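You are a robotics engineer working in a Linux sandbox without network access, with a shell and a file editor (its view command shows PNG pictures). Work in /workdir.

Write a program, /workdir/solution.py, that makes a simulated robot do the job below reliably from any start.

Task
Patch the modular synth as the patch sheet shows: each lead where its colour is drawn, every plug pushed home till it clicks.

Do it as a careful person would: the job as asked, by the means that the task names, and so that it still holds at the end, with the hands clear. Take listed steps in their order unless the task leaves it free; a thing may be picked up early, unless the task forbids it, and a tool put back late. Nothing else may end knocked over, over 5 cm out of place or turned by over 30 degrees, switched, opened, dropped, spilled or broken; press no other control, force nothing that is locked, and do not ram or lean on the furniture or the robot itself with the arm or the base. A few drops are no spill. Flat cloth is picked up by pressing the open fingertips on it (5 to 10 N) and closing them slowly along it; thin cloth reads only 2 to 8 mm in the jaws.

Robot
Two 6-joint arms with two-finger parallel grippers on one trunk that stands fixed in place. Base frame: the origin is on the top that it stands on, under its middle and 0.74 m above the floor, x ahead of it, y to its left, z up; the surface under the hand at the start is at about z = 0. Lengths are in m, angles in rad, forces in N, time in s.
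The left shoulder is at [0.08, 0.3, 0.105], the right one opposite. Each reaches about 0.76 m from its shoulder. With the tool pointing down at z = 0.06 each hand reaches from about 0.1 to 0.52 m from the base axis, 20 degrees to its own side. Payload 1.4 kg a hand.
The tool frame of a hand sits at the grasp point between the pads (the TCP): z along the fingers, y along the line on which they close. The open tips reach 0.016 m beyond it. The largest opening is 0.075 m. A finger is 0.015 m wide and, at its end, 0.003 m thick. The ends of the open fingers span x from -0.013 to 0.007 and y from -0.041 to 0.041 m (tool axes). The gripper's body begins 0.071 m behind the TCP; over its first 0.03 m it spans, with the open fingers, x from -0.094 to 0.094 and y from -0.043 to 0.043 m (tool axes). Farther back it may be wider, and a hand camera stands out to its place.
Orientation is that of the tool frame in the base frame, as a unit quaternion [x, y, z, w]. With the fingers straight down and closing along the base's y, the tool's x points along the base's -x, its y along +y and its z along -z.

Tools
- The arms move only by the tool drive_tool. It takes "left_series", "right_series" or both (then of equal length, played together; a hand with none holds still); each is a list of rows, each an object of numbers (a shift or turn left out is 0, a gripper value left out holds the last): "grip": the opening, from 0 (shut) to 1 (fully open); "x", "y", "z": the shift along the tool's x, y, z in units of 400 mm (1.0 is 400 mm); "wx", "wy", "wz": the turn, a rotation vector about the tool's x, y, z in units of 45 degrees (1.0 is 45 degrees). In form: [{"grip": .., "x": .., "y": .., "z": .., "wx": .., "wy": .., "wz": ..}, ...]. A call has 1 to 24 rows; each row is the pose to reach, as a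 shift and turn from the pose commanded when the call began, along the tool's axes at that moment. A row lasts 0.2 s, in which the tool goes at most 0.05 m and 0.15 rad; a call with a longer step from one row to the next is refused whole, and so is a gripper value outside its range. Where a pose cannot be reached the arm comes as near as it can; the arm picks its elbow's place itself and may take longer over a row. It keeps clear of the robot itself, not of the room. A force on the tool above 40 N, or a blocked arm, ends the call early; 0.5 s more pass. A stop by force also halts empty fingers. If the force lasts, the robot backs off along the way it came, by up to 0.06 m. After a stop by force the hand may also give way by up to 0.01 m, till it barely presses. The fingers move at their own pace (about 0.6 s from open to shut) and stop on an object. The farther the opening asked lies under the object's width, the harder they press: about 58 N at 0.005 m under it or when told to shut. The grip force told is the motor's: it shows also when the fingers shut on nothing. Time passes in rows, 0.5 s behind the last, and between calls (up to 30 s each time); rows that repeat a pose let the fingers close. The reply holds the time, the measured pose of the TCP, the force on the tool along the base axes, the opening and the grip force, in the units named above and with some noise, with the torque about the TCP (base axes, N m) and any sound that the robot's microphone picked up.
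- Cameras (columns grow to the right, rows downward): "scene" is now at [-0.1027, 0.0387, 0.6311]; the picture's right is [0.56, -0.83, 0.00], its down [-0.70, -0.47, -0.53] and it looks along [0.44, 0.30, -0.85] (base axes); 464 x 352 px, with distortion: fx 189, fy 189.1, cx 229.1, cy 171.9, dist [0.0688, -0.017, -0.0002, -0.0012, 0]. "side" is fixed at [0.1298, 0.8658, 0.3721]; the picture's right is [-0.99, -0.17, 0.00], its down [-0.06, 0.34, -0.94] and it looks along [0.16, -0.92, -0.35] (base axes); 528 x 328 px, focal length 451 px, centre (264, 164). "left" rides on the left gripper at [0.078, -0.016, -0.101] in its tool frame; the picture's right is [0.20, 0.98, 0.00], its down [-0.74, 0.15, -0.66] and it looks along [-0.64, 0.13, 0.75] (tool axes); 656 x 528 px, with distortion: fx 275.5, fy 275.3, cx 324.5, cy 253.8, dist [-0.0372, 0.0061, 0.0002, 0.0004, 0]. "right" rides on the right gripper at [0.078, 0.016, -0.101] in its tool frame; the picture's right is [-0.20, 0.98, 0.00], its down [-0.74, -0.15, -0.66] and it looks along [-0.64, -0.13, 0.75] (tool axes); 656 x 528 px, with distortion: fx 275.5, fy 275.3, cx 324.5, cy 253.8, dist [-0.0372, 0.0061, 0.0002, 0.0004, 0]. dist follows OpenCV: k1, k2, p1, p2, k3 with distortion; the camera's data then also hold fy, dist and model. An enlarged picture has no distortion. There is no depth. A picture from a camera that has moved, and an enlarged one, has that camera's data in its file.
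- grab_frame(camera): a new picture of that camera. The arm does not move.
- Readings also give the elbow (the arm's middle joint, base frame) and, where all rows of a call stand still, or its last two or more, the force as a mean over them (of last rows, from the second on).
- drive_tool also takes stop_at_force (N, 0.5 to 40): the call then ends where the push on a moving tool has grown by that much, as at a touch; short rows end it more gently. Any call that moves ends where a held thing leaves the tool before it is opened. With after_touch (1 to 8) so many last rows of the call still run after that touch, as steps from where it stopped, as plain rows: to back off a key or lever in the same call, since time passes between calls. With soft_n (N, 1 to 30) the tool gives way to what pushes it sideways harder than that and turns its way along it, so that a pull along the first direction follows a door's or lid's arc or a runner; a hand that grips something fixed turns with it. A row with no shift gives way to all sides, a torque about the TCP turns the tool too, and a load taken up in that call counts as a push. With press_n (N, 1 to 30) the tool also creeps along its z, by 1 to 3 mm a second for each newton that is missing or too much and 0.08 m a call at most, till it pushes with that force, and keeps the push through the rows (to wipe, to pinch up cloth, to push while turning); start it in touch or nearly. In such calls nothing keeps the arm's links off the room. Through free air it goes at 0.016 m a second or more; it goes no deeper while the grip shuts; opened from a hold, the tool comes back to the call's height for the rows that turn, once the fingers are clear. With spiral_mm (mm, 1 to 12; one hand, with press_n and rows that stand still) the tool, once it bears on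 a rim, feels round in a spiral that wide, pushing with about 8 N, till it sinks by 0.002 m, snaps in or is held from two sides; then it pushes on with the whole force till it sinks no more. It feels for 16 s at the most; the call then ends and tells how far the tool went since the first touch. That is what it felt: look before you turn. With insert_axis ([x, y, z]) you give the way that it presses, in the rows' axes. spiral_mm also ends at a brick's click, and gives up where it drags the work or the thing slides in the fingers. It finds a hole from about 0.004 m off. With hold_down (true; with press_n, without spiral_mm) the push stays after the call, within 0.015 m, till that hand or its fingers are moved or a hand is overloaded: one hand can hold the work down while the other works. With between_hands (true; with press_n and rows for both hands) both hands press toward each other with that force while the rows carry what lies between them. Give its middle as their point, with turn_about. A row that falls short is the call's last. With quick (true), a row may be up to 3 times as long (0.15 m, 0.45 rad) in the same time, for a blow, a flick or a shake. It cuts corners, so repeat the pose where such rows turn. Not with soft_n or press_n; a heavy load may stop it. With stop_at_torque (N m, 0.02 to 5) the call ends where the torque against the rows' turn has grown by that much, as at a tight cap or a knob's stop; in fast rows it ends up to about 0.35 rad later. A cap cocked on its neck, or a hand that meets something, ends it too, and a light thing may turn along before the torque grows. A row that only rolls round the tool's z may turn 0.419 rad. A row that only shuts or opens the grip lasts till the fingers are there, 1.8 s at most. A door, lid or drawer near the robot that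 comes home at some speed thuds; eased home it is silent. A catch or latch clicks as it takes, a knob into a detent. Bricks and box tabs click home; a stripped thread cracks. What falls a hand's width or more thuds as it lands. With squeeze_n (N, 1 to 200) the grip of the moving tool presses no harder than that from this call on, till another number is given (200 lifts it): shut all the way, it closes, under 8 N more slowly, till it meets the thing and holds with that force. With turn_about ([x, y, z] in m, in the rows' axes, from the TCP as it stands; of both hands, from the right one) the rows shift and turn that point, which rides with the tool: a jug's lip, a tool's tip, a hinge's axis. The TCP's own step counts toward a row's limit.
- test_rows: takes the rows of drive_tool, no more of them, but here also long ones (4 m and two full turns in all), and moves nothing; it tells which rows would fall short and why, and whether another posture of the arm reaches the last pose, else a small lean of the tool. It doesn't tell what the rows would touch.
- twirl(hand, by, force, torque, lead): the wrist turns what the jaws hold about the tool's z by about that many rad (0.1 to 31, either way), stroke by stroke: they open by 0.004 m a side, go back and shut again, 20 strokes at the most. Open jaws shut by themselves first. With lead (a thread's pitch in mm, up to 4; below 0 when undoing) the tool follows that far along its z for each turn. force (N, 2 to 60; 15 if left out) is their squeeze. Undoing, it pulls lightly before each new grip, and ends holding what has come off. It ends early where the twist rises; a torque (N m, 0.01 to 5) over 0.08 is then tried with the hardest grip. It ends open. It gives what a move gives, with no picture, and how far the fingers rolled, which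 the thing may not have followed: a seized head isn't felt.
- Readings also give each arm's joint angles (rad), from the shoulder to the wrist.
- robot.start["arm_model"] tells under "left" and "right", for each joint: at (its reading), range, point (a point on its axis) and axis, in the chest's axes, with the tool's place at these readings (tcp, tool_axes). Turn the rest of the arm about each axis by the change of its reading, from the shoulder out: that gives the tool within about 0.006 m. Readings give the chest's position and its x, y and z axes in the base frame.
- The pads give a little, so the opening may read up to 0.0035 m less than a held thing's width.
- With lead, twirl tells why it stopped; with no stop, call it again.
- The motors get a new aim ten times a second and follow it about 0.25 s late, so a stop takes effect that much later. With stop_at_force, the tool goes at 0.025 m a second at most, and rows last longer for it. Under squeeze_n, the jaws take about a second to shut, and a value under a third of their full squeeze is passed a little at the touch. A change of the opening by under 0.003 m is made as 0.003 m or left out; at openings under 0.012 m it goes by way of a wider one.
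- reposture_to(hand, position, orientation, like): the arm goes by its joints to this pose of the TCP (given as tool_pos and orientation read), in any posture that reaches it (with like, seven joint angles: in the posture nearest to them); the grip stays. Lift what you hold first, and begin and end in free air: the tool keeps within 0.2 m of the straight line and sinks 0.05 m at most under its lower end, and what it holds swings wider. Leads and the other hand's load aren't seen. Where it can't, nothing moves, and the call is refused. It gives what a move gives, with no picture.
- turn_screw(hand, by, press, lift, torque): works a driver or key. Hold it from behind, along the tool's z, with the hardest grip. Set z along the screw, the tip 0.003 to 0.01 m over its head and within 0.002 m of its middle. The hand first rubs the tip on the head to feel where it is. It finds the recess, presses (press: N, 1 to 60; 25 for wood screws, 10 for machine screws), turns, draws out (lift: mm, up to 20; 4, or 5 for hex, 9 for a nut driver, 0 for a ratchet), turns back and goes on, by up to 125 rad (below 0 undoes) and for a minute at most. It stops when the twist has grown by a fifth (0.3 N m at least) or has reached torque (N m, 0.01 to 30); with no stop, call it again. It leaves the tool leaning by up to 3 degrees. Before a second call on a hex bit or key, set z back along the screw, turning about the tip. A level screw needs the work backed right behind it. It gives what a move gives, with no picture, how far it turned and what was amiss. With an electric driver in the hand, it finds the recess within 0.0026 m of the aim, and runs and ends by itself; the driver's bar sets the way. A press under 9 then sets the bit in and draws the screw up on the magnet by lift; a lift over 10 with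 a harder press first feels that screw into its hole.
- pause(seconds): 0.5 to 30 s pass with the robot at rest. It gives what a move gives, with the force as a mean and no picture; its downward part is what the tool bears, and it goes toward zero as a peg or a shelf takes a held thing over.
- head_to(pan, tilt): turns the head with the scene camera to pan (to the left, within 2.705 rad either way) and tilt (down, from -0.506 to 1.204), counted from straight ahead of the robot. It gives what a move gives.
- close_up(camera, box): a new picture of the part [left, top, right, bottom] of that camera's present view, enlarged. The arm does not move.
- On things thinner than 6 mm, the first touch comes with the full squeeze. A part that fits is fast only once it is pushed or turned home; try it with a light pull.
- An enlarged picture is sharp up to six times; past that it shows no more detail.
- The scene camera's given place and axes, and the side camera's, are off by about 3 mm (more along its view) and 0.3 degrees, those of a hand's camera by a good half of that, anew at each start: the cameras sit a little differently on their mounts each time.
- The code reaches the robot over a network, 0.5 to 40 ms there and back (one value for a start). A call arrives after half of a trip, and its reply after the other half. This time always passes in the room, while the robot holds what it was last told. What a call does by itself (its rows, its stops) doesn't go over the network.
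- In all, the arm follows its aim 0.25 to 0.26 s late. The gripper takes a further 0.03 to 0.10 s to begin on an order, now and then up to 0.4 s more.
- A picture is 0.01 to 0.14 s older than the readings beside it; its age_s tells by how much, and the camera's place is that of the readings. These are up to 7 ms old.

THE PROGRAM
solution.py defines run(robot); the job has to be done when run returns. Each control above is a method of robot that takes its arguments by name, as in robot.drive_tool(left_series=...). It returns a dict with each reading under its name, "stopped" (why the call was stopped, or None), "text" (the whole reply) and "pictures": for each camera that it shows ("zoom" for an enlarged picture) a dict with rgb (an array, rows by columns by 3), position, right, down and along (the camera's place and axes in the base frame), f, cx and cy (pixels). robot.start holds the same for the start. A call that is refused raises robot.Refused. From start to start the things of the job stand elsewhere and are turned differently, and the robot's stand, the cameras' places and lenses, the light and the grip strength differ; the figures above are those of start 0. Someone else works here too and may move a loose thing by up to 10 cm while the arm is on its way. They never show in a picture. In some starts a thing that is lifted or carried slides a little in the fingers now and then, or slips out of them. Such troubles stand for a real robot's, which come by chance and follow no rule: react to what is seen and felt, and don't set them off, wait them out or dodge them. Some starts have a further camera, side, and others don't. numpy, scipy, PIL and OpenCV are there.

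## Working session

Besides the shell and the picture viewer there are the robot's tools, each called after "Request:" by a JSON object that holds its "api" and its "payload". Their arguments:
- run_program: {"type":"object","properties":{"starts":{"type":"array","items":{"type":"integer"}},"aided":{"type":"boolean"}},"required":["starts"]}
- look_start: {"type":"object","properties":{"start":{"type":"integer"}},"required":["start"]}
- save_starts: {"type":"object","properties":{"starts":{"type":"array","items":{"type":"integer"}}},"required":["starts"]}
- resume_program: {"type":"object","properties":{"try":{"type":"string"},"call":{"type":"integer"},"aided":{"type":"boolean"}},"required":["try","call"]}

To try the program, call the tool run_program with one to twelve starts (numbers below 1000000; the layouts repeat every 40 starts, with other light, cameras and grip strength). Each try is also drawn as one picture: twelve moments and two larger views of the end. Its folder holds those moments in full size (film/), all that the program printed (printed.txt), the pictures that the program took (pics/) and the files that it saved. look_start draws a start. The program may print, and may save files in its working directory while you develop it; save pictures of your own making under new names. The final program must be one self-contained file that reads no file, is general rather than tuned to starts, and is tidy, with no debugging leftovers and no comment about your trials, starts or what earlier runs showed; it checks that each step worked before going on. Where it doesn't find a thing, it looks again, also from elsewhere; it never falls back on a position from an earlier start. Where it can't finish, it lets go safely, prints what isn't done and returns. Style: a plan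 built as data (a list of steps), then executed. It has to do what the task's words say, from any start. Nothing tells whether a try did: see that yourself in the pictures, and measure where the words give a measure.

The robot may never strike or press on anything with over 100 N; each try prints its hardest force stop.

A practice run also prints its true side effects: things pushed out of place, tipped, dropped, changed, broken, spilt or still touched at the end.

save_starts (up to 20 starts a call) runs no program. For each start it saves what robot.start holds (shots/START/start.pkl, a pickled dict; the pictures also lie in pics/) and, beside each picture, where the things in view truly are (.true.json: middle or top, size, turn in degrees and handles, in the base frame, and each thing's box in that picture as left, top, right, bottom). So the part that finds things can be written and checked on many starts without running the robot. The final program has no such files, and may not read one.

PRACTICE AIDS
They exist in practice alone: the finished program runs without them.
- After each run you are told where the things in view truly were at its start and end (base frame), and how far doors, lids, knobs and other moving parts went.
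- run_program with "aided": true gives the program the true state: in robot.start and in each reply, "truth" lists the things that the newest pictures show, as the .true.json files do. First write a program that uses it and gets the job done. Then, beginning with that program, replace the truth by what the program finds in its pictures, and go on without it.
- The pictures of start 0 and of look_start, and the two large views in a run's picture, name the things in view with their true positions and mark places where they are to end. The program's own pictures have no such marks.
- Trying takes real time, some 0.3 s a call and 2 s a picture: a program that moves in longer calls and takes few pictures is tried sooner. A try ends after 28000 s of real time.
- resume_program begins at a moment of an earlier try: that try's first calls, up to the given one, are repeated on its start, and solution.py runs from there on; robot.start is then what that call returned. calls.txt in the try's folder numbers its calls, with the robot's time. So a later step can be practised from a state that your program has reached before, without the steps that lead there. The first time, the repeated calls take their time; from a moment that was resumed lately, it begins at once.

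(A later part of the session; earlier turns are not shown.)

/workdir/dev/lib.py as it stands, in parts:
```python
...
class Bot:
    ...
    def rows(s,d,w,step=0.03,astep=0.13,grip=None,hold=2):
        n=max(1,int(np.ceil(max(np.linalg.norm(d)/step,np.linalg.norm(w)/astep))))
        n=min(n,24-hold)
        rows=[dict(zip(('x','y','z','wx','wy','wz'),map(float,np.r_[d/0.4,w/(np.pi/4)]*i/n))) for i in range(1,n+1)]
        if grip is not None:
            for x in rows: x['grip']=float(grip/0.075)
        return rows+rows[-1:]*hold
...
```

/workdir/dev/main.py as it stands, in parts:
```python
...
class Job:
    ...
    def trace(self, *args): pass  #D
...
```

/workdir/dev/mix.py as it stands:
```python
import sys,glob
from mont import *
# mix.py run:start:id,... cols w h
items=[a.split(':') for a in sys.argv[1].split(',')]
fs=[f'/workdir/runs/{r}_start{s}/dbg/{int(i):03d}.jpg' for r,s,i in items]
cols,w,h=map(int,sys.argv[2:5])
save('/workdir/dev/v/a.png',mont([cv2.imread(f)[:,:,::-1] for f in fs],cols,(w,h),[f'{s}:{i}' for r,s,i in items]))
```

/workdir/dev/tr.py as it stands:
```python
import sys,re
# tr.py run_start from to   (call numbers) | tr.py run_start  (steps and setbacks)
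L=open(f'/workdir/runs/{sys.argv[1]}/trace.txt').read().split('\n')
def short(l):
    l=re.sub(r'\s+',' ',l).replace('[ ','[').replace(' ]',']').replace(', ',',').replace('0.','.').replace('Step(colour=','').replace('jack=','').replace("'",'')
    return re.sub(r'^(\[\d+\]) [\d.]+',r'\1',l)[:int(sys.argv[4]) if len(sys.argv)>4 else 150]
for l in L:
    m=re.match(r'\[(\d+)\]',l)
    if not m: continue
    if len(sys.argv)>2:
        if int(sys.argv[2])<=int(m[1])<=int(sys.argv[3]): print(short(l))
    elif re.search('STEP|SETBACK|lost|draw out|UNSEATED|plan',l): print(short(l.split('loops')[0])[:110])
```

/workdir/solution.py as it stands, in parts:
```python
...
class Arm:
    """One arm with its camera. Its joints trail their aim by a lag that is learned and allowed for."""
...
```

Request:
{"api": "run_program", "payload": {"starts": [12,13,14,15,16,17,18,19,20,21,22,23]}}

```text
start 12: the program ran to its end; ended at 871 s after 889 calls; force stops 0; side effects: none; picture: runs/034_start12/film.png
truly, at the start (base frame, m): yellow synth lead middle [0.221, 0.362, 0.003]; yellow patch plug middle [0.218, 0.256, 0.006], turned 169.0 degrees; yellow patch plug middle [0.255, 0.262, 0.006], turned 50.0 degrees; red synth lead middle [0.193, 0.034, 0.003]; red patch plug middle [0.199, 0.139, 0.006], turned 155.0 degrees; red patch plug middle [0.235, 0.131, 0.006], turned 9.0 degrees; blue synth lead middle [0.289, 0.041, 0.003]; blue patch plug middle [0.295, 0.146, 0.006], turned 0.0 degrees; blue patch plug middle [0.332, 0.137, 0.006], turned 46.0 degrees; green synth lead middle [0.305, 0.383, 0.003]; green patch plug middle [0.289, 0.279, 0.006], turned 84.0 degrees; green patch plug middle [0.327, 0.279, 0.006], turned 168.0 degrees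; sequencer knob middle [0.464, 0.246, 0.103], turned to 135.0 degrees (shut 0.0, open 270.0); oscillator knob middle [0.458, 0.19, 0.103], turned to 0.0 degrees (shut 0.0, open 270.0); black piano key middle [0.448, -0.27, 0.014], turned -89.0 degrees; black piano key middle [0.443, -0.229, 0.014], turned -90.0 degrees
truly, at the end (base frame, m): yellow synth lead middle [0.37, 0.254, 0.057]; yellow patch plug middle [0.43, 0.204, 0.079], turned -98.0 degrees; yellow patch plug middle [0.435, 0.26, 0.079], turned -70.0 degrees; red synth lead middle [0.315, 0.189, 0.065]; red patch plug middle [0.399, 0.153, 0.053], turned 82.0 degrees; red patch plug middle [0.402, 0.183, 0.053], turned 96.0 degrees; blue synth lead middle [0.381, 0.091, 0.057]; blue patch plug middle [0.422, 0.127, 0.079], turned 115.0 degrees; blue patch plug middle [0.416, 0.071, 0.079], turned -33.0 degrees; green synth lead middle [0.329, 0.091, 0.054]; green patch plug middle [0.386, 0.029, 0.053], turned 9.0 degrees; green patch plug middle [0.396, 0.127, 0.053], turned -71.0 degrees; white piano key middle [0.309, -0.264, 0.008], turned -91.0 degrees; white piano key middle [0.309, -0.213, 0.008], turned -90.0 degrees; white piano key middle [0.308, -0.162, 0.008], turned -90.0 degrees; white piano key middle [0.306, -0.111, 0.008], turned -90.0 degrees
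truly, parts that move: sequencer knob turns from 0 (shut) to 270 (open) degrees: 135 at the start, 135 to 135 on the way, 135 at the end; oscillator knob turns from 0 (shut) to 270 (open) degrees: 0 at the start, 0 to 0 on the way, 0 at the end; filter knob turns from 0 (shut) to 270 (open) degrees: 270 at the start, 270 to 270 on the way, 270 at the end; wobbler knob turns from 0 (shut) to 270 (open) degrees: 135 at the start, 135 to 135 on the way, 135 at the end; output knob turns from 0 (shut) to 270 (open) degrees: 0 at the start, 0 to 0 on the way, 0 at the end
All leads are patched.

start 13: the program ran to its end; ended at 854 s after 859 calls; force stops 1, the hardest at 43 N; side effects: none; picture: runs/034_start13/film.png
truly, at the start (base frame, m): yellow synth lead middle [0.244, 0.337, 0.003]; yellow patch plug middle [0.21, 0.238, 0.006], turned 152.0 degrees; yellow patch plug middle [0.247, 0.232, 0.006], turned 32.0 degrees; red synth lead middle [0.198, -0.054, 0.003]; red patch plug middle [0.24, 0.043, 0.006], turned 135.0 degrees; red patch plug middle [0.272, 0.022, 0.006], turned -11.0 degrees; blue synth lead middle [0.313, 0.057, 0.003]; blue patch plug middle [0.254, 0.145, 0.006], turned 38.0 degrees; blue patch plug middle [0.289, 0.16, 0.006], turned 88.0 degrees; green synth lead middle [0.312, 0.381, 0.003]; green patch plug middle [0.288, 0.279, 0.006], turned 80.0 degrees; green patch plug middle [0.326, 0.277, 0.006], turned 164.0 degrees; sequencer knob middle [0.458, 0.271, 0.103], turned to 135.0 degrees (shut 0.0, open 270.0); oscillator knob middle [0.453, 0.215, 0.103], turned to 0.0 degrees (shut 0.0, open 270.0); black piano key middle [0.448, -0.27, 0.014], turned -89.0 degrees; black piano key middle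 [0.443, -0.229, 0.014], turned -90.0 degrees
truly, at the end (base frame, m): yellow synth lead middle [0.363, 0.268, 0.056]; yellow patch plug middle [0.424, 0.229, 0.079], turned -100.0 degrees; yellow patch plug middle [0.43, 0.285, 0.079], turned -61.0 degrees; red synth lead middle [0.325, 0.181, 0.049]; red patch plug middle [0.394, 0.179, 0.053], turned -43.0 degrees; red patch plug middle [0.396, 0.207, 0.053], turned 101.0 degrees; blue synth lead middle [0.384, 0.165, 0.059]; blue patch plug middle [0.411, 0.096, 0.079], turned 128.0 degrees; blue patch plug middle [0.417, 0.152, 0.079], turned 113.0 degrees; green synth lead middle [0.307, 0.123, 0.051]; green patch plug middle [0.381, 0.054, 0.053], turned 3.0 degrees; green patch plug middle [0.391, 0.152, 0.053], turned -65.0 degrees; white piano key middle [0.309, -0.264, 0.008], turned -91.0 degrees; white piano key middle [0.309, -0.213, 0.008], turned -90.0 degrees; white piano key middle [0.308, -0.162, 0.008], turned -90.0 degrees; white piano key middle [0.306, -0.111, 0.008], turned -90.0 degrees
truly, parts that move: sequencer knob turns from 0 (shut) to 270 (open) degrees: 135 at the start, 135 to 135 on the way, 135 at the end; oscillator knob turns from 0 (shut) to 270 (open) degrees: 0 at the start, 0 to 0 on the way, 0 at the end; filter knob turns from 0 (shut) to 270 (open) degrees: 270 at the start, 270 to 270 on the way, 270 at the end; wobbler knob turns from 0 (shut) to 270 (open) degrees: 135 at the start, 135 to 135 on the way, 135 at the end; output knob turns from 0 (shut) to 270 (open) degrees: 0 at the start, 0 to 0 on the way, 0 at the end
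red into filter in: the left hand's camera doesn't show the red plug where it should be
All leads are patched.

start 14: the program ran to its end; ended at 792 s after 773 calls; force stops 0; side effects: none; picture: runs/034_start14/film.png
truly, at the start (base frame, m): yellow synth lead middle [0.247, 0.423, 0.004]; yellow patch plug middle [0.217, 0.321, 0.006], turned 174.0 degrees; yellow patch plug middle [0.255, 0.318, 0.006], turned 180.0 degrees; red synth lead middle [0.223, 0.078, 0.003]; red patch plug middle [0.208, 0.183, 0.006], turned 167.0 degrees; red patch plug middle [0.246, 0.181, 0.006], turned 21.0 degrees; blue synth lead middle [0.365, -0.008, 0.003]; blue patch plug middle [0.299, 0.074, 0.006], turned 33.0 degrees; blue patch plug middle [0.332, 0.092, 0.006], turned 30.0 degrees; green synth lead middle [0.277, 0.358, 0.003]; green patch plug middle [0.3, 0.255, 0.006], turned 79.0 degrees; green patch plug middle [0.335, 0.27, 0.006], turned 159.0 degrees; sequencer knob middle [0.456, 0.258, 0.103], turned to 135.0 degrees (shut 0.0, open 270.0); oscillator knob middle [0.455, 0.202, 0.103], turned to 0.0 degrees (shut 0.0, open 270.0); black piano key middle [0.448, -0.27, 0.014], turned -89.0 degrees; black piano key middle [0.443, -0.229, 0.014], turned -90.0 degrees
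truly, at the end (base frame, m): yellow synth lead middle [0.346, 0.259, 0.114]; yellow patch plug middle [0.432, 0.215, 0.079], turned -99.0 degrees; yellow patch plug middle [0.435, 0.271, 0.079], turned -60.0 degrees; red synth lead middle [0.32, 0.203, 0.071]; red patch plug middle [0.403, 0.163, 0.053], turned 120.0 degrees; red patch plug middle [0.405, 0.192, 0.053], turned 125.0 degrees; blue synth lead middle [0.394, 0.073, 0.065]; blue patch plug middle [0.427, 0.137, 0.079], turned 132.0 degrees; blue patch plug middle [0.424, 0.081, 0.079], turned 25.0 degrees; green synth lead middle [0.334, 0.075, 0.051]; green patch plug middle [0.396, 0.038, 0.053], turned -78.0 degrees; green patch plug middle [0.401, 0.136, 0.053], turned -61.0 degrees; white piano key middle [0.309, -0.264, 0.008], turned -91.0 degrees; white piano key middle [0.309, -0.213, 0.008], turned -90.0 degrees; white piano key middle [0.308, -0.162, 0.008], turned -90.0 degrees; white piano key middle [0.306, -0.111, 0.008], turned -90.0 degrees
truly, parts that move: sequencer knob turns from 0 (shut) to 270 (open) degrees: 135 at the start, 135 to 135 on the way, 135 at the end; oscillator knob turns from 0 (shut) to 270 (open) degrees: 0 at the start, 0 to 0 on the way, 0 at the end; filter knob turns from 0 (shut) to 270 (open) degrees: 270 at the start, 270 to 270 on the way, 270 at the end; wobbler knob turns from 0 (shut) to 270 (open) degrees: 135 at the start, 135 to 135 on the way, 135 at the end; output knob turns from 0 (shut) to 270 (open) degrees: 0 at the start, 0 to 0 on the way, 0 at the end
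All leads are patched.

start 15: the program ran to its end; ended at 5134 s after 4772 calls; force stops 1, the hardest at 40 N; side effects: none; picture: runs/034_start15/film.png
truly, at the start (base frame, m): yellow synth lead middle [0.252, 0.346, 0.003]; yellow patch plug middle [0.201, 0.254, 0.006], turned 150.0 degrees; yellow patch plug middle [0.236, 0.241, 0.006], turned 175.0 degrees; red synth lead middle [0.232, 0.026, 0.004]; red patch plug middle [0.184, 0.12, 0.006], turned 21.0 degrees; red patch plug middle [0.21, 0.129, 0.006], turned 19.0 degrees; blue synth lead middle [0.288, 0.039, 0.003]; blue patch plug middle [0.285, 0.145, 0.006], turned 16.0 degrees; blue patch plug middle [0.321, 0.136, 0.006], turned 147.0 degrees; green synth lead middle [0.286, 0.323, 0.003]; green patch plug middle [0.287, 0.217, 0.006], turned -175.0 degrees; green patch plug middle [0.323, 0.225, 0.006], turned -169.0 degrees; sequencer knob middle [0.443, 0.27, 0.103], turned to 135.0 degrees (shut 0.0, open 270.0); oscillator knob middle [0.442, 0.215, 0.103], turned to 0.0 degrees (shut 0.0, open 270.0); black piano key middle [0.448, -0.27, 0.014], turned -89.0 degrees; black piano key middle [0.443, -0.229, 0.014], turned -90.0 degrees
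truly, at the end (base frame, m): yellow synth lead middle [0.244, 0.147, 0.02]; yellow patch plug middle [0.242, 0.205, 0.009], turned 52.0 degrees; yellow patch plug middle [0.285, 0.199, 0.006], turned -3.0 degrees; red synth lead middle [0.232, 0.124, 0.016]; red patch plug middle [0.213, 0.061, 0.006], turned 120.0 degrees; red patch plug middle [0.264, 0.049, 0.008], turned 164.0 degrees; blue synth lead middle [0.301, 0.108, 0.07]; blue patch plug middle [0.23, 0.126, 0.01], turned 56.0 degrees; blue patch plug middle [0.411, 0.148, 0.078], turned 141.0 degrees; green synth lead middle [0.306, 0.184, 0.01]; green patch plug middle [0.262, 0.26, 0.007], turned 76.0 degrees; green patch plug middle [0.293, 0.096, 0.007], turned 88.0 degrees; white piano key middle [0.309, -0.264, 0.008], turned -91.0 degrees; white piano key middle [0.309, -0.213, 0.008], turned -90.0 degrees; white piano key middle [0.308, -0.162, 0.008], turned -90.0 degrees; white piano key middle [0.308, -0.121, 0.008], turned -81.0 degrees
truly, parts that move: sequencer knob turns from 0 (shut) to 270 (open) degrees: 135 at the start, 135 to 135 on the way, 135 at the end; oscillator knob turns from 0 (shut) to 270 (open) degrees: 0 at the start, 0 to 0 on the way, 0 at the end; filter knob turns from 0 (shut) to 270 (open) degrees: 270 at the start, 270 to 270 on the way, 270 at the end; wobbler knob turns from 0 (shut) to 270 (open) degrees: 135 at the start, 135 to 135 on the way, 135 at the end; output knob turns from 0 (shut) to 270 (open) degrees: 0 at the start, 0 to 0 on the way, 0 at the end

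red into oscillator pulse: the right arm was stopped: stopped in row 4 (right hand): the arm was blocked; the commanded pose is now the measured one
red into filter in: the right arm was stopped: stopped in row 5 (right hand): the arm was blocked; the commanded pose is now the measured one
red into filter in: the left hand's camera doesn't show the red plug where it should be
red into filter in: the left hand's opening reads 3.2 mm: it has no proper hold
green into filter out: the right arm was stopped: stopped in row 5 (right hand): the arm was blocked; the commanded pose is now the measured one
green into filter out: the right arm was stopped: stopped in row 2 (right hand): the arm was blocked (hand on the other arm); the commanded pose is now the measured one
blue into wobbler sine: the right arm was stopped: stopped in row 15 (right hand): the arm was blocked; the commanded pose is now the measured one
blue into wobbler sine: the right arm was stopped: stopped in row 16 (right hand): the arm was blocked; the commanded pose is now the measured one
green into output in: the right arm was stopped: stopped in row 15 (right hand): the arm was blocked; the commanded pose is now the measured one
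green into output in: the right arm was stopped: stopped in row 15 (right hand): the arm was blocked; the commanded pose is now the measured one
yellow into sequencer pitch: the right arm was stopped: stopped in row 15 (right hand): the arm was blocked; the commanded pose is now the measured one
yellow into sequencer pitch: the right arm was stopped: stopped in row 15 (right hand): the arm was blocked; the commanded pose is now the measured one
yellow into oscillator pitch: the right arm was stopped: stopped in row 16 (right hand): the arm was blocked; the commanded pose is now the measured one
yellow into oscillator pitch: the right arm was stopped: stopped in row 16 (right hand): the arm was blocked; the commanded pose is now the measured one
red into oscillator pulse: the right arm was stopped: stopped in row 16 (right hand): the arm was blocked; the commanded pose is now the measured one
red into oscillator pulse: the left hand's opening reads 12.2 mm: it has no proper hold
red into filter in: something holds the left hand back
red into filter in: something holds the left hand back
Not done: green into filter out, blue into wobbler sine, green into output in, yellow into sequencer pitch, yellow into oscillator pitch, red into oscillator pulse, red into filter in

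start 16: the program ran to its end; ended at 820 s after 808 calls; force stops 0; side effects: none; picture: runs/034_start16/film.png
truly, at the start (base frame, m): yellow synth lead middle [0.235, 0.377, 0.003]; yellow patch plug middle [0.222, 0.272, 0.006], turned 164.0 degrees; yellow patch plug middle [0.26, 0.275, 0.006], turned 44.0 degrees; red synth lead middle [0.204, 0.066, 0.003]; red patch plug middle [0.176, 0.167, 0.006], turned 174.0 degrees; red patch plug middle [0.213, 0.171, 0.006], turned 28.0 degrees; blue synth lead middle [0.304, 0.041, 0.003]; blue patch plug middle [0.291, 0.145, 0.006], turned 10.0 degrees; blue patch plug middle [0.329, 0.143, 0.006], turned 56.0 degrees; green synth lead middle [0.34, 0.326, 0.003]; green patch plug middle [0.306, 0.227, 0.006], turned 75.0 degrees; green patch plug middle [0.343, 0.221, 0.006], turned 158.0 degrees; sequencer knob middle [0.442, 0.274, 0.103], turned to 135.0 degrees (shut 0.0, open 270.0); oscillator knob middle [0.448, 0.218, 0.103], turned to 0.0 degrees (shut 0.0, open 270.0); black piano key middle [0.448, -0.27, 0.014], turned -89.0 degrees; black piano key middle [0.443, -0.229, 0.014], turned -90.0 degrees
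truly, at the end (base frame, m): yellow synth lead middle [0.327, 0.258, 0.103]; yellow patch plug middle [0.418, 0.226, 0.079], turned -110.0 degrees; yellow patch plug middle [0.412, 0.282, 0.079], turned -51.0 degrees; red synth lead middle [0.307, 0.186, 0.085]; red patch plug middle [0.397, 0.171, 0.053], turned 140.0 degrees; red patch plug middle [0.394, 0.199, 0.053], turned 126.0 degrees; blue synth lead middle [0.376, 0.11, 0.055]; blue patch plug middle [0.425, 0.149, 0.079], turned 122.0 degrees; blue patch plug middle [0.431, 0.093, 0.079], turned -63.0 degrees; green synth lead middle [0.375, 0.091, 0.074]; green patch plug middle [0.4, 0.144, 0.053], turned -52.0 degrees; green patch plug middle [0.41, 0.046, 0.053], turned -149.0 degrees; white piano key middle [0.309, -0.264, 0.008], turned -91.0 degrees; white piano key middle [0.309, -0.213, 0.008], turned -90.0 degrees; white piano key middle [0.308, -0.162, 0.008], turned -90.0 degrees; white piano key middle [0.306, -0.111, 0.008], turned -90.0 degrees
truly, parts that move: sequencer knob turns from 0 (shut) to 270 (open) degrees: 135 at the start, 135 to 135 on the way, 135 at the end; oscillator knob turns from 0 (shut) to 270 (open) degrees: 0 at the start, 0 to 0 on the way, 0 at the end; filter knob turns from 0 (shut) to 270 (open) degrees: 270 at the start, 270 to 270 on the way, 270 at the end; wobbler knob turns from 0 (shut) to 270 (open) degrees: 135 at the start, 135 to 135 on the way, 135 at the end; output knob turns from 0 (shut) to 270 (open) degrees: 0 at the start, 0 to 0 on the way, 0 at the end
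All leads are patched.

start 17: the program ran to its end; ended at 861 s after 864 calls; force stops 0; side effects: none; picture: runs/034_start17/film.png
truly, at the start (base frame, m): yellow synth lead middle [0.213, 0.339, 0.003]; yellow patch plug middle [0.192, 0.236, 0.006], turned 159.0 degrees; yellow patch plug middle [0.23, 0.235, 0.006], turned 39.0 degrees; red synth lead middle [0.244, -0.031, 0.002]; red patch plug middle [0.231, 0.072, 0.006], turned 171.0 degrees; red patch plug middle [0.269, 0.07, 0.006], turned 6.0 degrees; blue synth lead middle [0.301, 0.055, 0.002]; blue patch plug middle [0.261, 0.154, 0.006], turned 18.0 degrees; blue patch plug middle [0.299, 0.159, 0.006], turned 45.0 degrees; green synth lead middle [0.302, 0.362, 0.003]; green patch plug middle [0.284, 0.259, 0.006], turned 83.0 degrees; green patch plug middle [0.321, 0.259, 0.006], turned 167.0 degrees; sequencer knob middle [0.436, 0.264, 0.103], turned to 135.0 degrees (shut 0.0, open 270.0); oscillator knob middle [0.442, 0.208, 0.103], turned to 0.0 degrees (shut 0.0, open 270.0); black piano key middle [0.448, -0.27, 0.014], turned -89.0 degrees; black piano key middle [0.443, -0.229, 0.014], turned -90.0 degrees
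truly, at the end (base frame, m): yellow synth lead middle [0.319, 0.242, 0.116]; yellow patch plug middle [0.412, 0.216, 0.079], turned -86.0 degrees; yellow patch plug middle [0.405, 0.271, 0.079], turned -53.0 degrees; red synth lead middle [0.304, 0.153, 0.066]; red patch plug middle [0.389, 0.188, 0.053], turned 127.0 degrees; red patch plug middle [0.392, 0.16, 0.053], turned 63.0 degrees; blue synth lead middle [0.368, 0.109, 0.059]; blue patch plug middle [0.42, 0.138, 0.079], turned 119.0 degrees; blue patch plug middle [0.426, 0.083, 0.079], turned -83.0 degrees; green synth lead middle [0.314, 0.079, 0.07]; green patch plug middle [0.406, 0.035, 0.053], turned -147.0 degrees; green patch plug middle [0.395, 0.133, 0.053], turned -68.0 degrees; white piano key middle [0.309, -0.264, 0.008], turned -91.0 degrees; white piano key middle [0.309, -0.213, 0.008], turned -90.0 degrees; white piano key middle [0.308, -0.162, 0.008], turned -90.0 degrees; white piano key middle [0.306, -0.111, 0.008], turned -90.0 degrees
truly, parts that move: sequencer knob turns from 0 (shut) to 270 (open) degrees: 135 at the start, 135 to 135 on the way, 135 at the end; oscillator knob turns from 0 (shut) to 270 (open) degrees: 0 at the start, 0 to 0 on the way, 0 at the end; filter knob turns from 0 (shut) to 270 (open) degrees: 270 at the start, 270 to 270 on the way, 270 at the end; wobbler knob turns from 0 (shut) to 270 (open) degrees: 135 at the start, 135 to 135 on the way, 135 at the end; output knob turns from 0 (shut) to 270 (open) degrees: 0 at the start, 0 to 0 on the way, 0 at the end
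blue into filter cutoff: something holds the left hand back
blue into filter cutoff: something holds the left hand back
All leads are patched.

start 18: the program ran to its end; ended at 788 s after 793 calls; force stops 1, the hardest at 43 N; side effects: none; picture: runs/034_start18/film.png
truly, at the start (base frame, m): yellow synth lead middle [0.214, 0.407, 0.003]; yellow patch plug middle [0.239, 0.304, 0.006], turned -175.0 degrees; yellow patch plug middle [0.274, 0.32, 0.006], turned 65.0 degrees; red synth lead middle [0.186, 0.038, 0.003]; red patch plug middle [0.204, 0.142, 0.006], turned 149.0 degrees; red patch plug middle [0.239, 0.129, 0.006], turned 3.0 degrees; blue synth lead middle [0.304, 0.043, 0.003]; blue patch plug middle [0.305, 0.148, 0.006], turned 3.0 degrees; blue patch plug middle [0.342, 0.141, 0.006], turned 49.0 degrees; green synth lead middle [0.344, 0.325, 0.003]; green patch plug middle [0.311, 0.225, 0.006], turned 76.0 degrees; green patch plug middle [0.349, 0.219, 0.006], turned 159.0 degrees; sequencer knob middle [0.468, 0.259, 0.103], turned to 135.0 degrees (shut 0.0, open 270.0); oscillator knob middle [0.466, 0.203, 0.103], turned to 0.0 degrees (shut 0.0, open 270.0); black piano key middle [0.448, -0.27, 0.014], turned -89.0 degrees; black piano key middle [0.443, -0.229, 0.014], turned -90.0 degrees
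truly, at the end (base frame, m): yellow synth lead middle [0.379, 0.262, 0.059]; yellow patch plug middle [0.437, 0.215, 0.079], turned -116.0 degrees; yellow patch plug middle [0.439, 0.271, 0.079], turned -59.0 degrees; red synth lead middle [0.326, 0.203, 0.075]; red patch plug middle [0.41, 0.162, 0.053], turned 103.0 degrees; red patch plug middle [0.411, 0.191, 0.053], turned 105.0 degrees; blue synth lead middle [0.385, 0.138, 0.06]; blue patch plug middle [0.435, 0.137, 0.079], turned 121.0 degrees; blue patch plug middle [0.433, 0.081, 0.079], turned 8.0 degrees; green synth lead middle [0.388, 0.095, 0.073]; green patch plug middle [0.406, 0.037, 0.053], turned -114.0 degrees; green patch plug middle [0.409, 0.135, 0.053], turned -61.0 degrees; white piano key middle [0.309, -0.213, 0.008], turned -90.0 degrees; white piano key middle [0.309, -0.264, 0.008], turned -91.0 degrees; white piano key middle [0.308, -0.162, 0.008], turned -90.0 degrees; white piano key middle [0.306, -0.111, 0.008], turned -90.0 degrees
truly, parts that move: sequencer knob turns from 0 (shut) to 270 (open) degrees: 135 at the start, 135 to 135 on the way, 135 at the end; oscillator knob turns from 0 (shut) to 270 (open) degrees: 0 at the start, 0 to 0 on the way, 0 at the end; filter knob turns from 0 (shut) to 270 (open) degrees: 270 at the start, 270 to 270 on the way, 270 at the end; wobbler knob turns from 0 (shut) to 270 (open) degrees: 135 at the start, 135 to 135 on the way, 135 at the end; output knob turns from 0 (shut) to 270 (open) degrees: 0 at the start, 0 to 0 on the way, 0 at the end
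All leads are patched.

start 19: the program ran to its end; ended at 962 s after 978 calls; force stops 0; side effects: none; picture: runs/034_start19/film.png
truly, at the start (base frame, m): yellow synth lead middle [0.216, 0.362, 0.003]; yellow patch plug middle [0.188, 0.26, 0.006], turned 156.0 degrees; yellow patch plug middle [0.226, 0.257, 0.006], turned 35.0 degrees; red synth lead middle [0.251, 0.068, 0.003]; red patch plug middle [0.211, 0.166, 0.006], turned -179.0 degrees; red patch plug middle [0.248, 0.174, 0.006], turned 35.0 degrees; blue synth lead middle [0.364, 0.013, 0.003]; blue patch plug middle [0.302, 0.098, 0.006], turned 35.0 degrees; blue patch plug middle [0.337, 0.115, 0.006], turned 32.0 degrees; green synth lead middle [0.354, 0.304, 0.003]; green patch plug middle [0.296, 0.215, 0.006], turned 140.0 degrees; green patch plug middle [0.331, 0.201, 0.006], turned 155.0 degrees; sequencer knob middle [0.448, 0.284, 0.103], turned to 135.0 degrees (shut 0.0, open 270.0); oscillator knob middle [0.447, 0.228, 0.103], turned to 0.0 degrees (shut 0.0, open 270.0); black piano key middle [0.448, -0.27, 0.014], turned -89.0 degrees; filter knob middle [0.447, 0.172, 0.103], turned to 270.0 degrees (shut 0.0, open 270.0)
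truly, at the end (base frame, m): yellow synth lead middle [0.329, 0.276, 0.119]; yellow patch plug middle [0.418, 0.239, 0.079], turned -90.0 degrees; yellow patch plug middle [0.418, 0.295, 0.079], turned -54.0 degrees; red synth lead middle [0.305, 0.196, 0.059]; red patch plug middle [0.392, 0.186, 0.053], turned 110.0 degrees; red patch plug middle [0.392, 0.215, 0.053], turned 127.0 degrees; blue synth lead middle [0.367, 0.111, 0.051]; blue patch plug middle [0.417, 0.161, 0.079], turned 110.0 degrees; blue patch plug middle [0.417, 0.105, 0.079], turned 44.0 degrees; green synth lead middle [0.361, 0.096, 0.082]; green patch plug middle [0.391, 0.06, 0.053], turned 116.0 degrees; green patch plug middle [0.392, 0.159, 0.053], turned -45.0 degrees; white piano key middle [0.309, -0.264, 0.008], turned -91.0 degrees; white piano key middle [0.309, -0.213, 0.008], turned -90.0 degrees; white piano key middle [0.308, -0.162, 0.008], turned -90.0 degrees; sequencer knob middle [0.447, 0.284, 0.103], turned to 135.0 degrees (shut 0.0, open 270.0)
truly, parts that move: sequencer knob turns from 0 (shut) to 270 (open) degrees: 135 at the start, 135 to 135 on the way, 135 at the end; oscillator knob turns from 0 (shut) to 270 (open) degrees: 0 at the start, 0 to 0 on the way, 0 at the end; filter knob turns from 0 (shut) to 270 (open) degrees: 270 at the start, 270 to 270 on the way, 270 at the end; wobbler knob turns from 0 (shut) to 270 (open) degrees: 135 at the start, 135 to 135 on the way, 135 at the end; output knob turns from 0 (shut) to 270 (open) degrees: 0 at the start, 0 to 0 on the way, 0 at the end
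green into filter out: something holds the left hand back
blue into filter cutoff: something holds the left hand back
green into output in: the plug lay where it can't be gripped and has been raked out first
green into output in: the plug lay where it can't be gripped and has been raked out first
green into output in: the plug lay awkwardly and goes to a freer place first
All leads are patched.

start 20: the program ran to its end; ended at 891 s after 909 calls; force stops 0; side effects: none; picture: runs/034_start20/film.png
truly, at the start (base frame, m): yellow synth lead middle [0.263, 0.259, 0.003]; yellow patch plug middle [0.213, 0.165, 0.006], turned 143.0 degrees; yellow patch plug middle [0.25, 0.154, 0.006], turned 23.0 degrees; red synth lead middle [0.164, -0.03, 0.003]; red patch plug middle [0.205, 0.067, 0.006], turned 135.0 degrees; red patch plug middle [0.237, 0.046, 0.006], turned -10.0 degrees; blue synth lead middle [0.339, -0.045, 0.003]; blue patch plug middle [0.312, 0.057, 0.006], turned 19.0 degrees; blue patch plug middle [0.35, 0.059, 0.006], turned 80.0 degrees; green synth lead middle [0.35, 0.278, 0.003]; green patch plug middle [0.303, 0.184, 0.006], turned -11.0 degrees; green patch plug middle [0.34, 0.173, 0.006], turned -15.0 degrees; sequencer knob middle [0.449, 0.285, 0.103], turned to 135.0 degrees (shut 0.0, open 270.0); oscillator knob middle [0.45, 0.229, 0.103], turned to 0.0 degrees (shut 0.0, open 270.0); black piano key middle [0.443, -0.279, 0.014], turned -90.0 degrees; black piano key middle [0.448, -0.32, 0.014], turned -89.0 degrees
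truly, at the end (base frame, m): yellow synth lead middle [0.356, 0.26, 0.056]; yellow patch plug middle [0.42, 0.24, 0.079], turned -93.0 degrees; yellow patch plug middle [0.42, 0.296, 0.079], turned -68.0 degrees; red synth lead middle [0.308, 0.214, 0.067]; red patch plug middle [0.396, 0.186, 0.053], turned 107.0 degrees; red patch plug middle [0.395, 0.215, 0.053], turned 104.0 degrees; blue synth lead middle [0.36, 0.135, 0.058]; blue patch plug middle [0.421, 0.162, 0.079], turned 123.0 degrees; blue patch plug middle [0.422, 0.106, 0.079], turned -66.0 degrees; green synth lead middle [0.316, 0.131, 0.074]; green patch plug middle [0.397, 0.061, 0.053], turned -147.0 degrees; green patch plug middle [0.396, 0.159, 0.053], turned -63.0 degrees; white piano key middle [0.308, -0.212, 0.008], turned -90.0 degrees; white piano key middle [0.309, -0.263, 0.008], turned -90.0 degrees; white piano key middle [0.309, -0.314, 0.008], turned -91.0 degrees; white piano key middle [0.306, -0.161, 0.008], turned -90.0 degrees
truly, parts that move: sequencer knob turns from 0 (shut) to 270 (open) degrees: 135 at the start, 135 to 135 on the way, 135 at the end; oscillator knob turns from 0 (shut) to 270 (open) degrees: 0 at the start, 0 to 0 on the way, 0 at the end; filter knob turns from 0 (shut) to 270 (open) degrees: 270 at the start, 270 to 270 on the way, 270 at the end; wobbler knob turns from 0 (shut) to 270 (open) degrees: 135 at the start, 135 to 135 on the way, 135 at the end; output knob turns from 0 (shut) to 270 (open) degrees: 0 at the start, 0 to 0 on the way, 0 at the end
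green into filter out: something holds the left hand back
blue into wobbler sine: the plug lay where it can't be gripped and has been raked out first
All leads are patched.

start 21: the program ran to its end; ended at 778 s after 772 calls; force stops 0; side effects: none; picture: runs/034_start21/film.png
truly, at the start (base frame, m): yellow synth lead middle [0.206, 0.383, 0.003]; yellow patch plug middle [0.189, 0.277, 0.006], turned 166.0 degrees; yellow patch plug middle [0.219, 0.282, 0.006], turned 161.0 degrees; red synth lead middle [0.219, 0.073, 0.003]; red patch plug middle [0.222, 0.179, 0.006], turned 157.0 degrees; red patch plug middle [0.259, 0.171, 0.006], turned 11.0 degrees; blue synth lead middle [0.315, 0.046, 0.003]; blue patch plug middle [0.302, 0.151, 0.006], turned 10.0 degrees; blue patch plug middle [0.34, 0.149, 0.006], turned 57.0 degrees; green synth lead middle [0.295, 0.353, 0.003]; green patch plug middle [0.282, 0.252, 0.006], turned 17.0 degrees; green patch plug middle [0.319, 0.247, 0.006], turned 176.0 degrees; sequencer knob middle [0.455, 0.274, 0.103], turned to 135.0 degrees (shut 0.0, open 270.0); oscillator knob middle [0.45, 0.218, 0.103], turned to 0.0 degrees (shut 0.0, open 270.0); black piano key middle [0.448, -0.27, 0.014], turned -89.0 degrees; black piano key middle [0.443, -0.229, 0.014], turned -90.0 degrees
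truly, at the end (base frame, m): yellow synth lead middle [0.337, 0.276, 0.118]; yellow patch plug middle [0.422, 0.232, 0.079], turned -102.0 degrees; yellow patch plug middle [0.426, 0.287, 0.079], turned -61.0 degrees; red synth lead middle [0.307, 0.205, 0.085]; red patch plug middle [0.392, 0.181, 0.053], turned 127.0 degrees; red patch plug middle [0.394, 0.209, 0.053], turned 118.0 degrees; blue synth lead middle [0.355, 0.129, 0.055]; blue patch plug middle [0.415, 0.154, 0.079], turned 117.0 degrees; blue patch plug middle [0.41, 0.098, 0.079], turned -78.0 degrees; green synth lead middle [0.34, 0.077, 0.04]; green patch plug middle [0.381, 0.056, 0.053], turned 139.0 degrees; green patch plug middle [0.389, 0.154, 0.053], turned -86.0 degrees; white piano key middle [0.309, -0.264, 0.008], turned -91.0 degrees; white piano key middle [0.309, -0.213, 0.008], turned -90.0 degrees; white piano key middle [0.308, -0.162, 0.008], turned -90.0 degrees; white piano key middle [0.306, -0.111, 0.008], turned -90.0 degrees
truly, parts that move: sequencer knob turns from 0 (shut) to 270 (open) degrees: 135 at the start, 135 to 135 on the way, 135 at the end; oscillator knob turns from 0 (shut) to 270 (open) degrees: 0 at the start, 0 to 0 on the way, 0 at the end; filter knob turns from 0 (shut) to 270 (open) degrees: 270 at the start, 270 to 270 on the way, 270 at the end; wobbler knob turns from 0 (shut) to 270 (open) degrees: 135 at the start, 135 to 135 on the way, 135 at the end; output knob turns from 0 (shut) to 270 (open) degrees: 0 at the start, 0 to 0 on the way, 0 at the end
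All leads are patched.

start 22: the program ran to its end; ended at 851 s after 840 calls; force stops 0; side effects: none; picture: runs/034_start22/film.png
truly, at the start (base frame, m): yellow synth lead middle [0.17, 0.311, 0.003]; yellow patch plug middle [0.205, 0.212, 0.006], turned -169.0 degrees; yellow patch plug middle [0.238, 0.231, 0.006], turned 71.0 degrees; red synth lead middle [0.211, 0.04, 0.003]; red patch plug middle [0.231, 0.143, 0.006], turned 147.0 degrees; red patch plug middle [0.266, 0.129, 0.006], turned 1.0 degrees; blue synth lead middle [0.322, 0.029, 0.003]; blue patch plug middle [0.303, 0.133, 0.006], turned 16.0 degrees; blue patch plug middle [0.341, 0.133, 0.006], turned 53.0 degrees; green synth lead middle [0.294, 0.351, 0.003]; green patch plug middle [0.301, 0.245, 0.006], turned 98.0 degrees; green patch plug middle [0.338, 0.255, 0.006], turned -179.0 degrees; sequencer knob middle [0.456, 0.306, 0.103], turned to 135.0 degrees (shut 0.0, open 270.0); oscillator knob middle [0.451, 0.251, 0.103], turned to 0.0 degrees (shut 0.0, open 270.0); filter knob middle [0.446, 0.195, 0.103], turned to 270.0 degrees (shut 0.0, open 270.0); black piano key middle [0.448, -0.27, 0.014], turned -89.0 degrees
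truly, at the end (base frame, m): yellow synth lead middle [0.347, 0.274, 0.08]; yellow patch plug middle [0.422, 0.264, 0.079], turned -81.0 degrees; yellow patch plug middle [0.427, 0.32, 0.079], turned -61.0 degrees; red synth lead middle [0.308, 0.248, 0.067]; red patch plug middle [0.392, 0.213, 0.053], turned -124.0 degrees; red patch plug middle [0.395, 0.242, 0.053], turned 101.0 degrees; blue synth lead middle [0.379, 0.201, 0.066]; blue patch plug middle [0.415, 0.187, 0.079], turned 114.0 degrees; blue patch plug middle [0.41, 0.131, 0.079], turned -60.0 degrees; green synth lead middle [0.335, 0.177, 0.074]; green patch plug middle [0.381, 0.088, 0.053], turned 84.0 degrees; green patch plug middle [0.39, 0.186, 0.053], turned -67.0 degrees; white piano key middle [0.309, -0.213, 0.008], turned -90.0 degrees; white piano key middle [0.309, -0.264, 0.008], turned -91.0 degrees; white piano key middle [0.308, -0.162, 0.008], turned -90.0 degrees; sequencer knob middle [0.456, 0.306, 0.103], turned to 135.0 degrees (shut 0.0, open 270.0)
truly, parts that move: sequencer knob turns from 0 (shut) to 270 (open) degrees: 135 at the start, 135 to 135 on the way, 135 at the end; oscillator knob turns from 0 (shut) to 270 (open) degrees: 0 at the start, 0 to 0 on the way, 0 at the end; filter knob turns from 0 (shut) to 270 (open) degrees: 270 at the start, 270 to 270 on the way, 270 at the end; wobbler knob turns from 0 (shut) to 270 (open) degrees: 135 at the start, 135 to 135 on the way, 135 at the end; output knob turns from 0 (shut) to 270 (open) degrees: 0 at the start, 0 to 0 on the way, 0 at the end
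All leads are patched.

start 23: the program ran to its end; ended at 1043 s after 1044 calls; force stops 1, the hardest at 42 N; side effects: none; picture: runs/034_start23/film.png
truly, at the start (base frame, m): yellow synth lead middle [0.288, 0.35, 0.003]; yellow patch plug middle [0.228, 0.264, 0.006], turned 154.0 degrees; yellow patch plug middle [0.262, 0.247, 0.006], turned 158.0 degrees; red synth lead middle [0.182, 0.055, 0.003]; red patch plug middle [0.18, 0.161, 0.006], turned 159.0 degrees; red patch plug middle [0.217, 0.154, 0.006], turned 13.0 degrees; blue synth lead middle [0.327, 0.043, 0.003]; blue patch plug middle [0.303, 0.145, 0.006], turned 20.0 degrees; blue patch plug middle [0.341, 0.147, 0.006], turned 78.0 degrees; green synth lead middle [0.326, 0.331, 0.004]; green patch plug middle [0.308, 0.227, 0.006], turned -4.0 degrees; green patch plug middle [0.345, 0.228, 0.006], turned 2.0 degrees; sequencer knob middle [0.438, 0.284, 0.103], turned to 135.0 degrees (shut 0.0, open 270.0); oscillator knob middle [0.438, 0.228, 0.103], turned to 0.0 degrees (shut 0.0, open 270.0); black piano key middle [0.448, -0.27, 0.014], turned -89.0 degrees; filter knob middle [0.438, 0.172, 0.103], turned to 270.0 degrees (shut 0.0, open 270.0)
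truly, at the end (base frame, m): yellow synth lead middle [0.363, 0.248, 0.056]; yellow patch plug middle [0.406, 0.294, 0.079], turned -75.0 degrees; yellow patch plug middle [0.407, 0.238, 0.079], turned -119.0 degrees; red synth lead middle [0.331, 0.192, 0.047]; red patch plug middle [0.382, 0.184, 0.053], turned -46.0 degrees; red patch plug middle [0.381, 0.213, 0.053], turned 109.0 degrees; blue synth lead middle [0.356, 0.14, 0.055]; blue patch plug middle [0.407, 0.16, 0.079], turned 144.0 degrees; blue patch plug middle [0.408, 0.104, 0.079], turned 39.0 degrees; green synth lead middle [0.318, 0.092, 0.049]; green patch plug middle [0.382, 0.157, 0.053], turned -53.0 degrees; green patch plug middle [0.383, 0.059, 0.053], turned -69.0 degrees; white piano key middle [0.309, -0.264, 0.008], turned -91.0 degrees; white piano key middle [0.309, -0.213, 0.008], turned -90.0 degrees; white piano key middle [0.308, -0.162, 0.008], turned -90.0 degrees; sequencer knob middle [0.436, 0.283, 0.103], turned to 135.0 degrees (shut 0.0, open 270.0)
truly, parts that move: sequencer knob turns from 0 (shut) to 270 (open) degrees: 135 at the start, 135 to 135 on the way, 135 at the end; oscillator knob turns from 0 (shut) to 270 (open) degrees: 0 at the start, 0 to 0 on the way, 0 at the end; filter knob turns from 0 (shut) to 270 (open) degrees: 270 at the start, 270 to 270 on the way, 270 at the end; wobbler knob turns from 0 (shut) to 270 (open) degrees: 135 at the start, 135 to 135 on the way, 135 at the end; output knob turns from 0 (shut) to 270 (open) degrees: 0 at the start, 0 to 0 on the way, 0 at the end
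blue into filter cutoff: the left hand's opening reads 2.9 mm: it has no proper hold
blue into filter cutoff: something holds the left hand back
blue into wobbler sine: the left hand's camera doesn't show the blue plug where it should be
red into filter in: the plug sticks in the jack without having clicked
All leads are patched.
```

```bash
cd /workdir/dev; python3 tr.py 034_start15 | head -12; python3 tr.py 034_start15 26 75 230 | cut -c1-230
```

```text
[11] plan [filter out,filter cutoff,wobbler sine,output in,sequencer pitch,oscillator pitch,oscillator pulse,f
[11] STEP green,filter out,
[42] SETBACK green filter out the right arm was stopped: stopped in row 5 (right hand): the arm was blocked; t
[71] STEP green,filter out,
[92] draw out [.21 .175 .006]
[121] SETBACK green filter out the right hands camera doesnt show the green plug where it should be
[152] STEP green,filter out,
[183] SETBACK green filter out the right arm was stopped: stopped in row 5 (right hand): the arm was blocked; 
[217] STEP green,filter out,
[235] draw out [.24 .215 .006]
[261] SETBACK green filter out the right arm was stopped: stopped in row 5 (right hand): the arm was blocked; 
[291] STEP blue,filter cutoff,
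[26] left [.32 .233 .034] err [-.0,.5,-.0] F [-2.7,-.1,-.7] w .0223
[27] <005> watch left .87 1.0 [2. .4 -.] [-. -. .] in tool [-2.7 1.8 37.3]
[28] left [.318 .233 .019] err [-3.8,.3,4.5] F [-2.6,3.2,6.6] w .0221
[29] grip left 0 .0103
[31] left [.282 .234 .078] err [1.0,-.5,-.6] F [.4,.8,-1.0] w .0103
[31] route left 1 .033
[37] left [.292 .093 .196] err [-1.7,-1.2,-1.5] F [1.6,.0,-.9] w .0103
[38] grip right .018 .0183
[38] route right 1 .06
[39] right [.253 .007 .185] err [-3.5,1.0,-1.7] F [.0,-1.6,.9] w .0183
[40] <006> watch right .0 .0 [.381 -.613 -.156] [. . .] in tool [-5.5 -2.5 7.8]
[41] <007> watch right .47 .73 [-26.1 18.7 6.] [. -. .] in tool [-25.5 63. 75.3]
[42] SETBACK green filter out the right arm was stopped: stopped in row 5 (right hand): the arm was blocked; the commanded pose is now the measured one
[43] <008> snap
[44] grip right .026 .0262
[46] right [.223 -.009 .236] err [-.7,1.4,4.6] F [.6,2.1,1.9] w .0262 stops so far: 1
[46] route right 1 .063
[54] right [.299 -.234 .197] err [-1.1,5.5,-3.2] F [-.7,.2,-2.2] w .0262 stops so far: 1
[55] left [.285 .115 .215] err [-.0,-1.1,.7] F [-.6,-.9,-1.5] w .0103 stops so far: 1
[55] lay down [.23 .195 .006] [-.1 -.565 -.819] [-.183 -.983 -.004]
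[55] route left 1 .042
[60] left [.232 .206 .087] err [-.2,1.0,-.7] F [-.1,-.1,.6] w .0103 stops so far: 1
[61] left [.232 .205 .028] err [-.2,-.1,.3] F [-.3,-.1,1.5] w .0103 stops so far: 1
[62] grip left .026 .0262
[64] left [.238 .23 .085] err [2.0,-.3,.9] F [1.3,-.4,-1.3] w .0262 stops so far: 1
[64] route left 1 .04
[71] left [.299 .45 .201] err [-.8,-.4,.8] F [.0,.0,-1.4] w .0262 stops so far: 1
[71] STEP green,filter out,loops=(blue,)) 1
[72] synth .57 [.421 .158 .074]
[72] <009> panel at [.423 .158 .075] -1.3
```

```bash
cd /workdir/dev; python3 mix.py 034:15:6,034:15:7,034:15:8 3 600 480; cat > st6.py <<'EOF'
import re,glob,sys,numpy as np
# first right/left hand-over offsets per run
for f in sorted(sum((glob.glob(f'/workdir/runs/{r}_start*/trace.txt') for r in sys.argv[1:]),[])):
    L=open(f).read().split('\n'); i=next(i for i,l in enumerate(L) if 'watch right' in l)
    W=[l for l in L[i:i+3] if 'watch right' in l]
    print(f.split('/')[3],' | '.join(re.sub(r'\s+',' ',w.split('watch right')[1]) for w in W[:1] if float(w.split('watch right')[1].split()[1])>0.28) or '   2nd '+re.sub(r'\s+',' ',W[1].split('watch right')[1]))
EOF
python3 st6.py 029 030 034
```

```text
029_start10  0.7 0.81 [ 8.5 7. -12.4] [ 0.019 -0.01 0.008] in tool [ 4.8 -4.7 81.2]
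029_start41  0.68 0.76 [-1.3 7.9 -3.9] [ 0.002 -0.001 0.003] in tool [ 9.7 5.8 76.1]
029_start44  0.64 0.84 [-16.3 5.1 20.3] [ 0.017 -0.009 0.023] in tool [-3.8 30.3 67.2]
029_start45  0.69 0.83 [ -6.3 -12.4 9.5] [ 0.02 -0.011 0.022] in tool [-10.6 8. 56.5]
029_start7  0.61 0.8 [-9. 1. 22.7] [ 0.018 -0.01 0.023] in tool [-12.2 24.9 66.8]
029_start8  0.75 0.75 [-5.7 1.9 6.7] [ 0.01 -0.005 0.004] in tool [-2.4 13.1 70.5]
030_start27  0.7 0.83 [ 4.8 -3.3 -11. ] [ 0. -0. 0.] in tool [ 1.5 -6.3 70.1]
030_start31  0.66 0.86 [ 5.8 -0.9 -16. ] [-0. 0. -0.] in tool [ 5.2 -14.3 71.1]
030_start37  0.64 0.85 [ 16.3 2.4 -26.8] [-0. 0. -0.] in tool [ 12.7 -24.6 79.8]
030_start42  0.68 0.85 [2. 0.8 5.5] [-0. 0. -0.] in tool [-5.2 9.1 70.8]
030_start47  0.65 0.86 [-7.3 0.1 19.6] [ 0. -0. 0.] in tool [-9.6 22.9 66.3]
030_start48  0.72 0.76 [-6.1 0.2 10.3] [ 0. -0. 0.] in tool [-4.1 13.8 68.5]
030_start49  0.73 0.85 [-1.9 10. -8.2] [ 0. -0. 0.] in tool [ 8.6 -0.1 78.1]
030_start51  0.69 0.77 [-10.3 9.5 -1.8] [ 0. -0. 0.] in tool [10.4 10. 74.4]
030_start65  0.74 0.83 [-3.7 2.4 1.8] [ 0. -0. 0.] in tool [-1.8 5.5 71. ]
030_start81  0.67 0.79 [-2.4 6.2 -7.1] [-4. 2. -5.] in tool [ 5.8 -2. 74.1]
034_start12  0.7 0.83 [ 4.2 12.6 -14.7] [-0. 0. -0.] in tool [12.1 -4.9 85.2]
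034_start13  0.71 0.85 [ 4.9 8.2 -10.6] [-0. 0. -0.] in tool [ 4. -6. 79.9]
034_start14  0.68 0.86 [-15.6 6.5 16. ] [ 0. -0. 0.] in tool [-2.2 26.8 69.2]
034_start15    2nd  0.47 0.73 [-26.1 18.7 60. ] [ 0. -0. 0.] in tool [-25.5 63. 75.3]
034_start16  0.73 0.85 [ 2.9 8.4 -5.7] [ 0. -0. 0.] in tool [ 4. 1.4 79.1]
034_start17  0.69 0.86 [-5.8 -0.5 11.7] [ 0. -0. 0.] in tool [-7.9 14.9 69.2]
034_start18  0.66 0.84 [ 12.4 8.8 -16. ] [-0. 0. -0.] in tool [ 7.1 -10.6 83.7]
034_start19  0.67 0.7 [ 15.5 3.6 -10.6] [ 0. -0. 0.] in tool [ -3.8 -11.6 80.3]
034_start20  0.63 0.87 [-6.7 -4. 10.4] [-0. 0. -0.] in tool [-11.6 7.4 61.9]
034_start21  0.69 0.82 [ 8.5 8.5 -19.4] [ 0. -0. -0.] in tool [ 11.4 -14. 80.9]
034_start22  0.66 0.83 [ 13.2 -0.5 -22.1] [-4. 2. -5.] in tool [ 8.9 -17.1 77.1]
034_start23  0.69 0.85 [-7.4 16.9 1.2] [-0. 0. -0.] in tool [ 5.3 13.9 82.2]
```

View /workdir/dev/v/a.png

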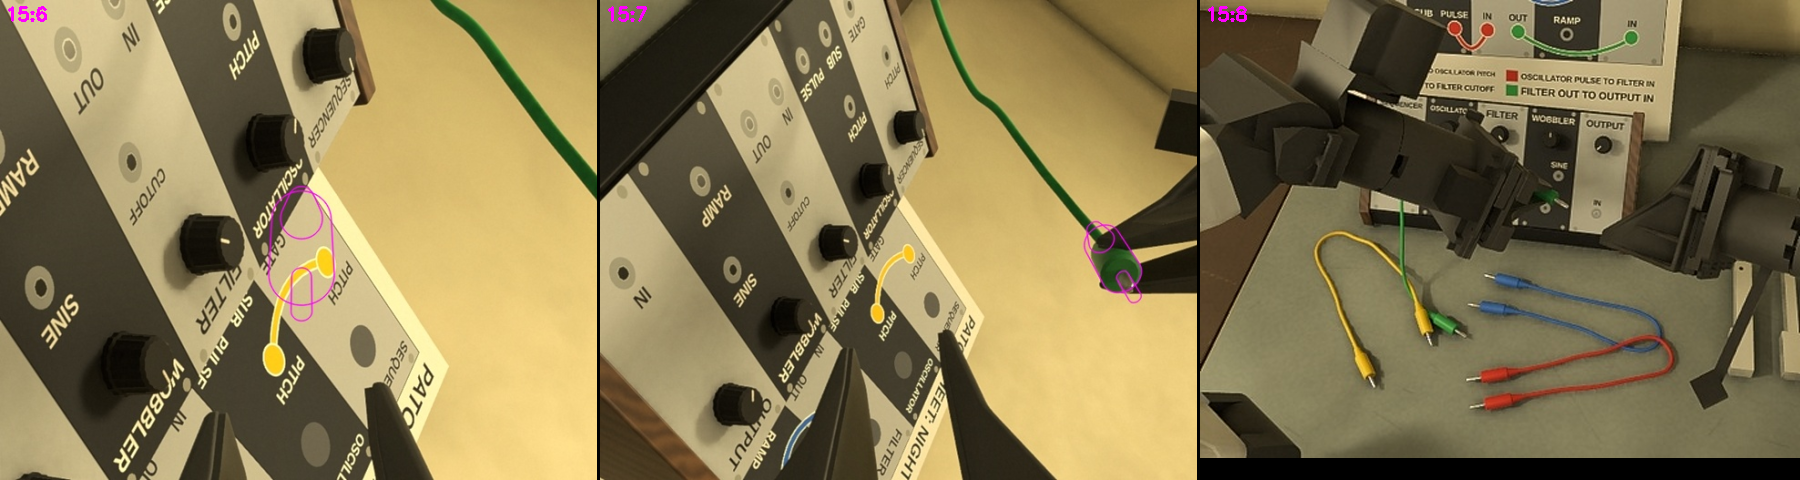

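```bash
cd /workdir/dev; cp ../solution.py sol_034.py; cp -r ../src src_034; cat >> ../solution.py <<'EOF'


_drive = Arm.drive
def drive(self, rows, **o):
    if self.name == "right" and self.job.holder is self.job.left:
        t = self.job.robot.test_rows(right_series=rows)["text"]
        print("TEST", t[:400])
    r = _drive(self, rows, **o)
    if r["stopped"] and "blocked" in r["stopped"]:
        print(r["text"]); print(np.round(self.limits, 2)); print(rows[-1], len(rows))
        self.job.robot.grab_frame(camera="scene"); self.job.robot.grab_frame(camera="left"); self.job.robot.grab_frame(camera="right")
        raise KeyError("end")
    return r
Arm.drive = drive
EOF
```

```text
(no output)
```

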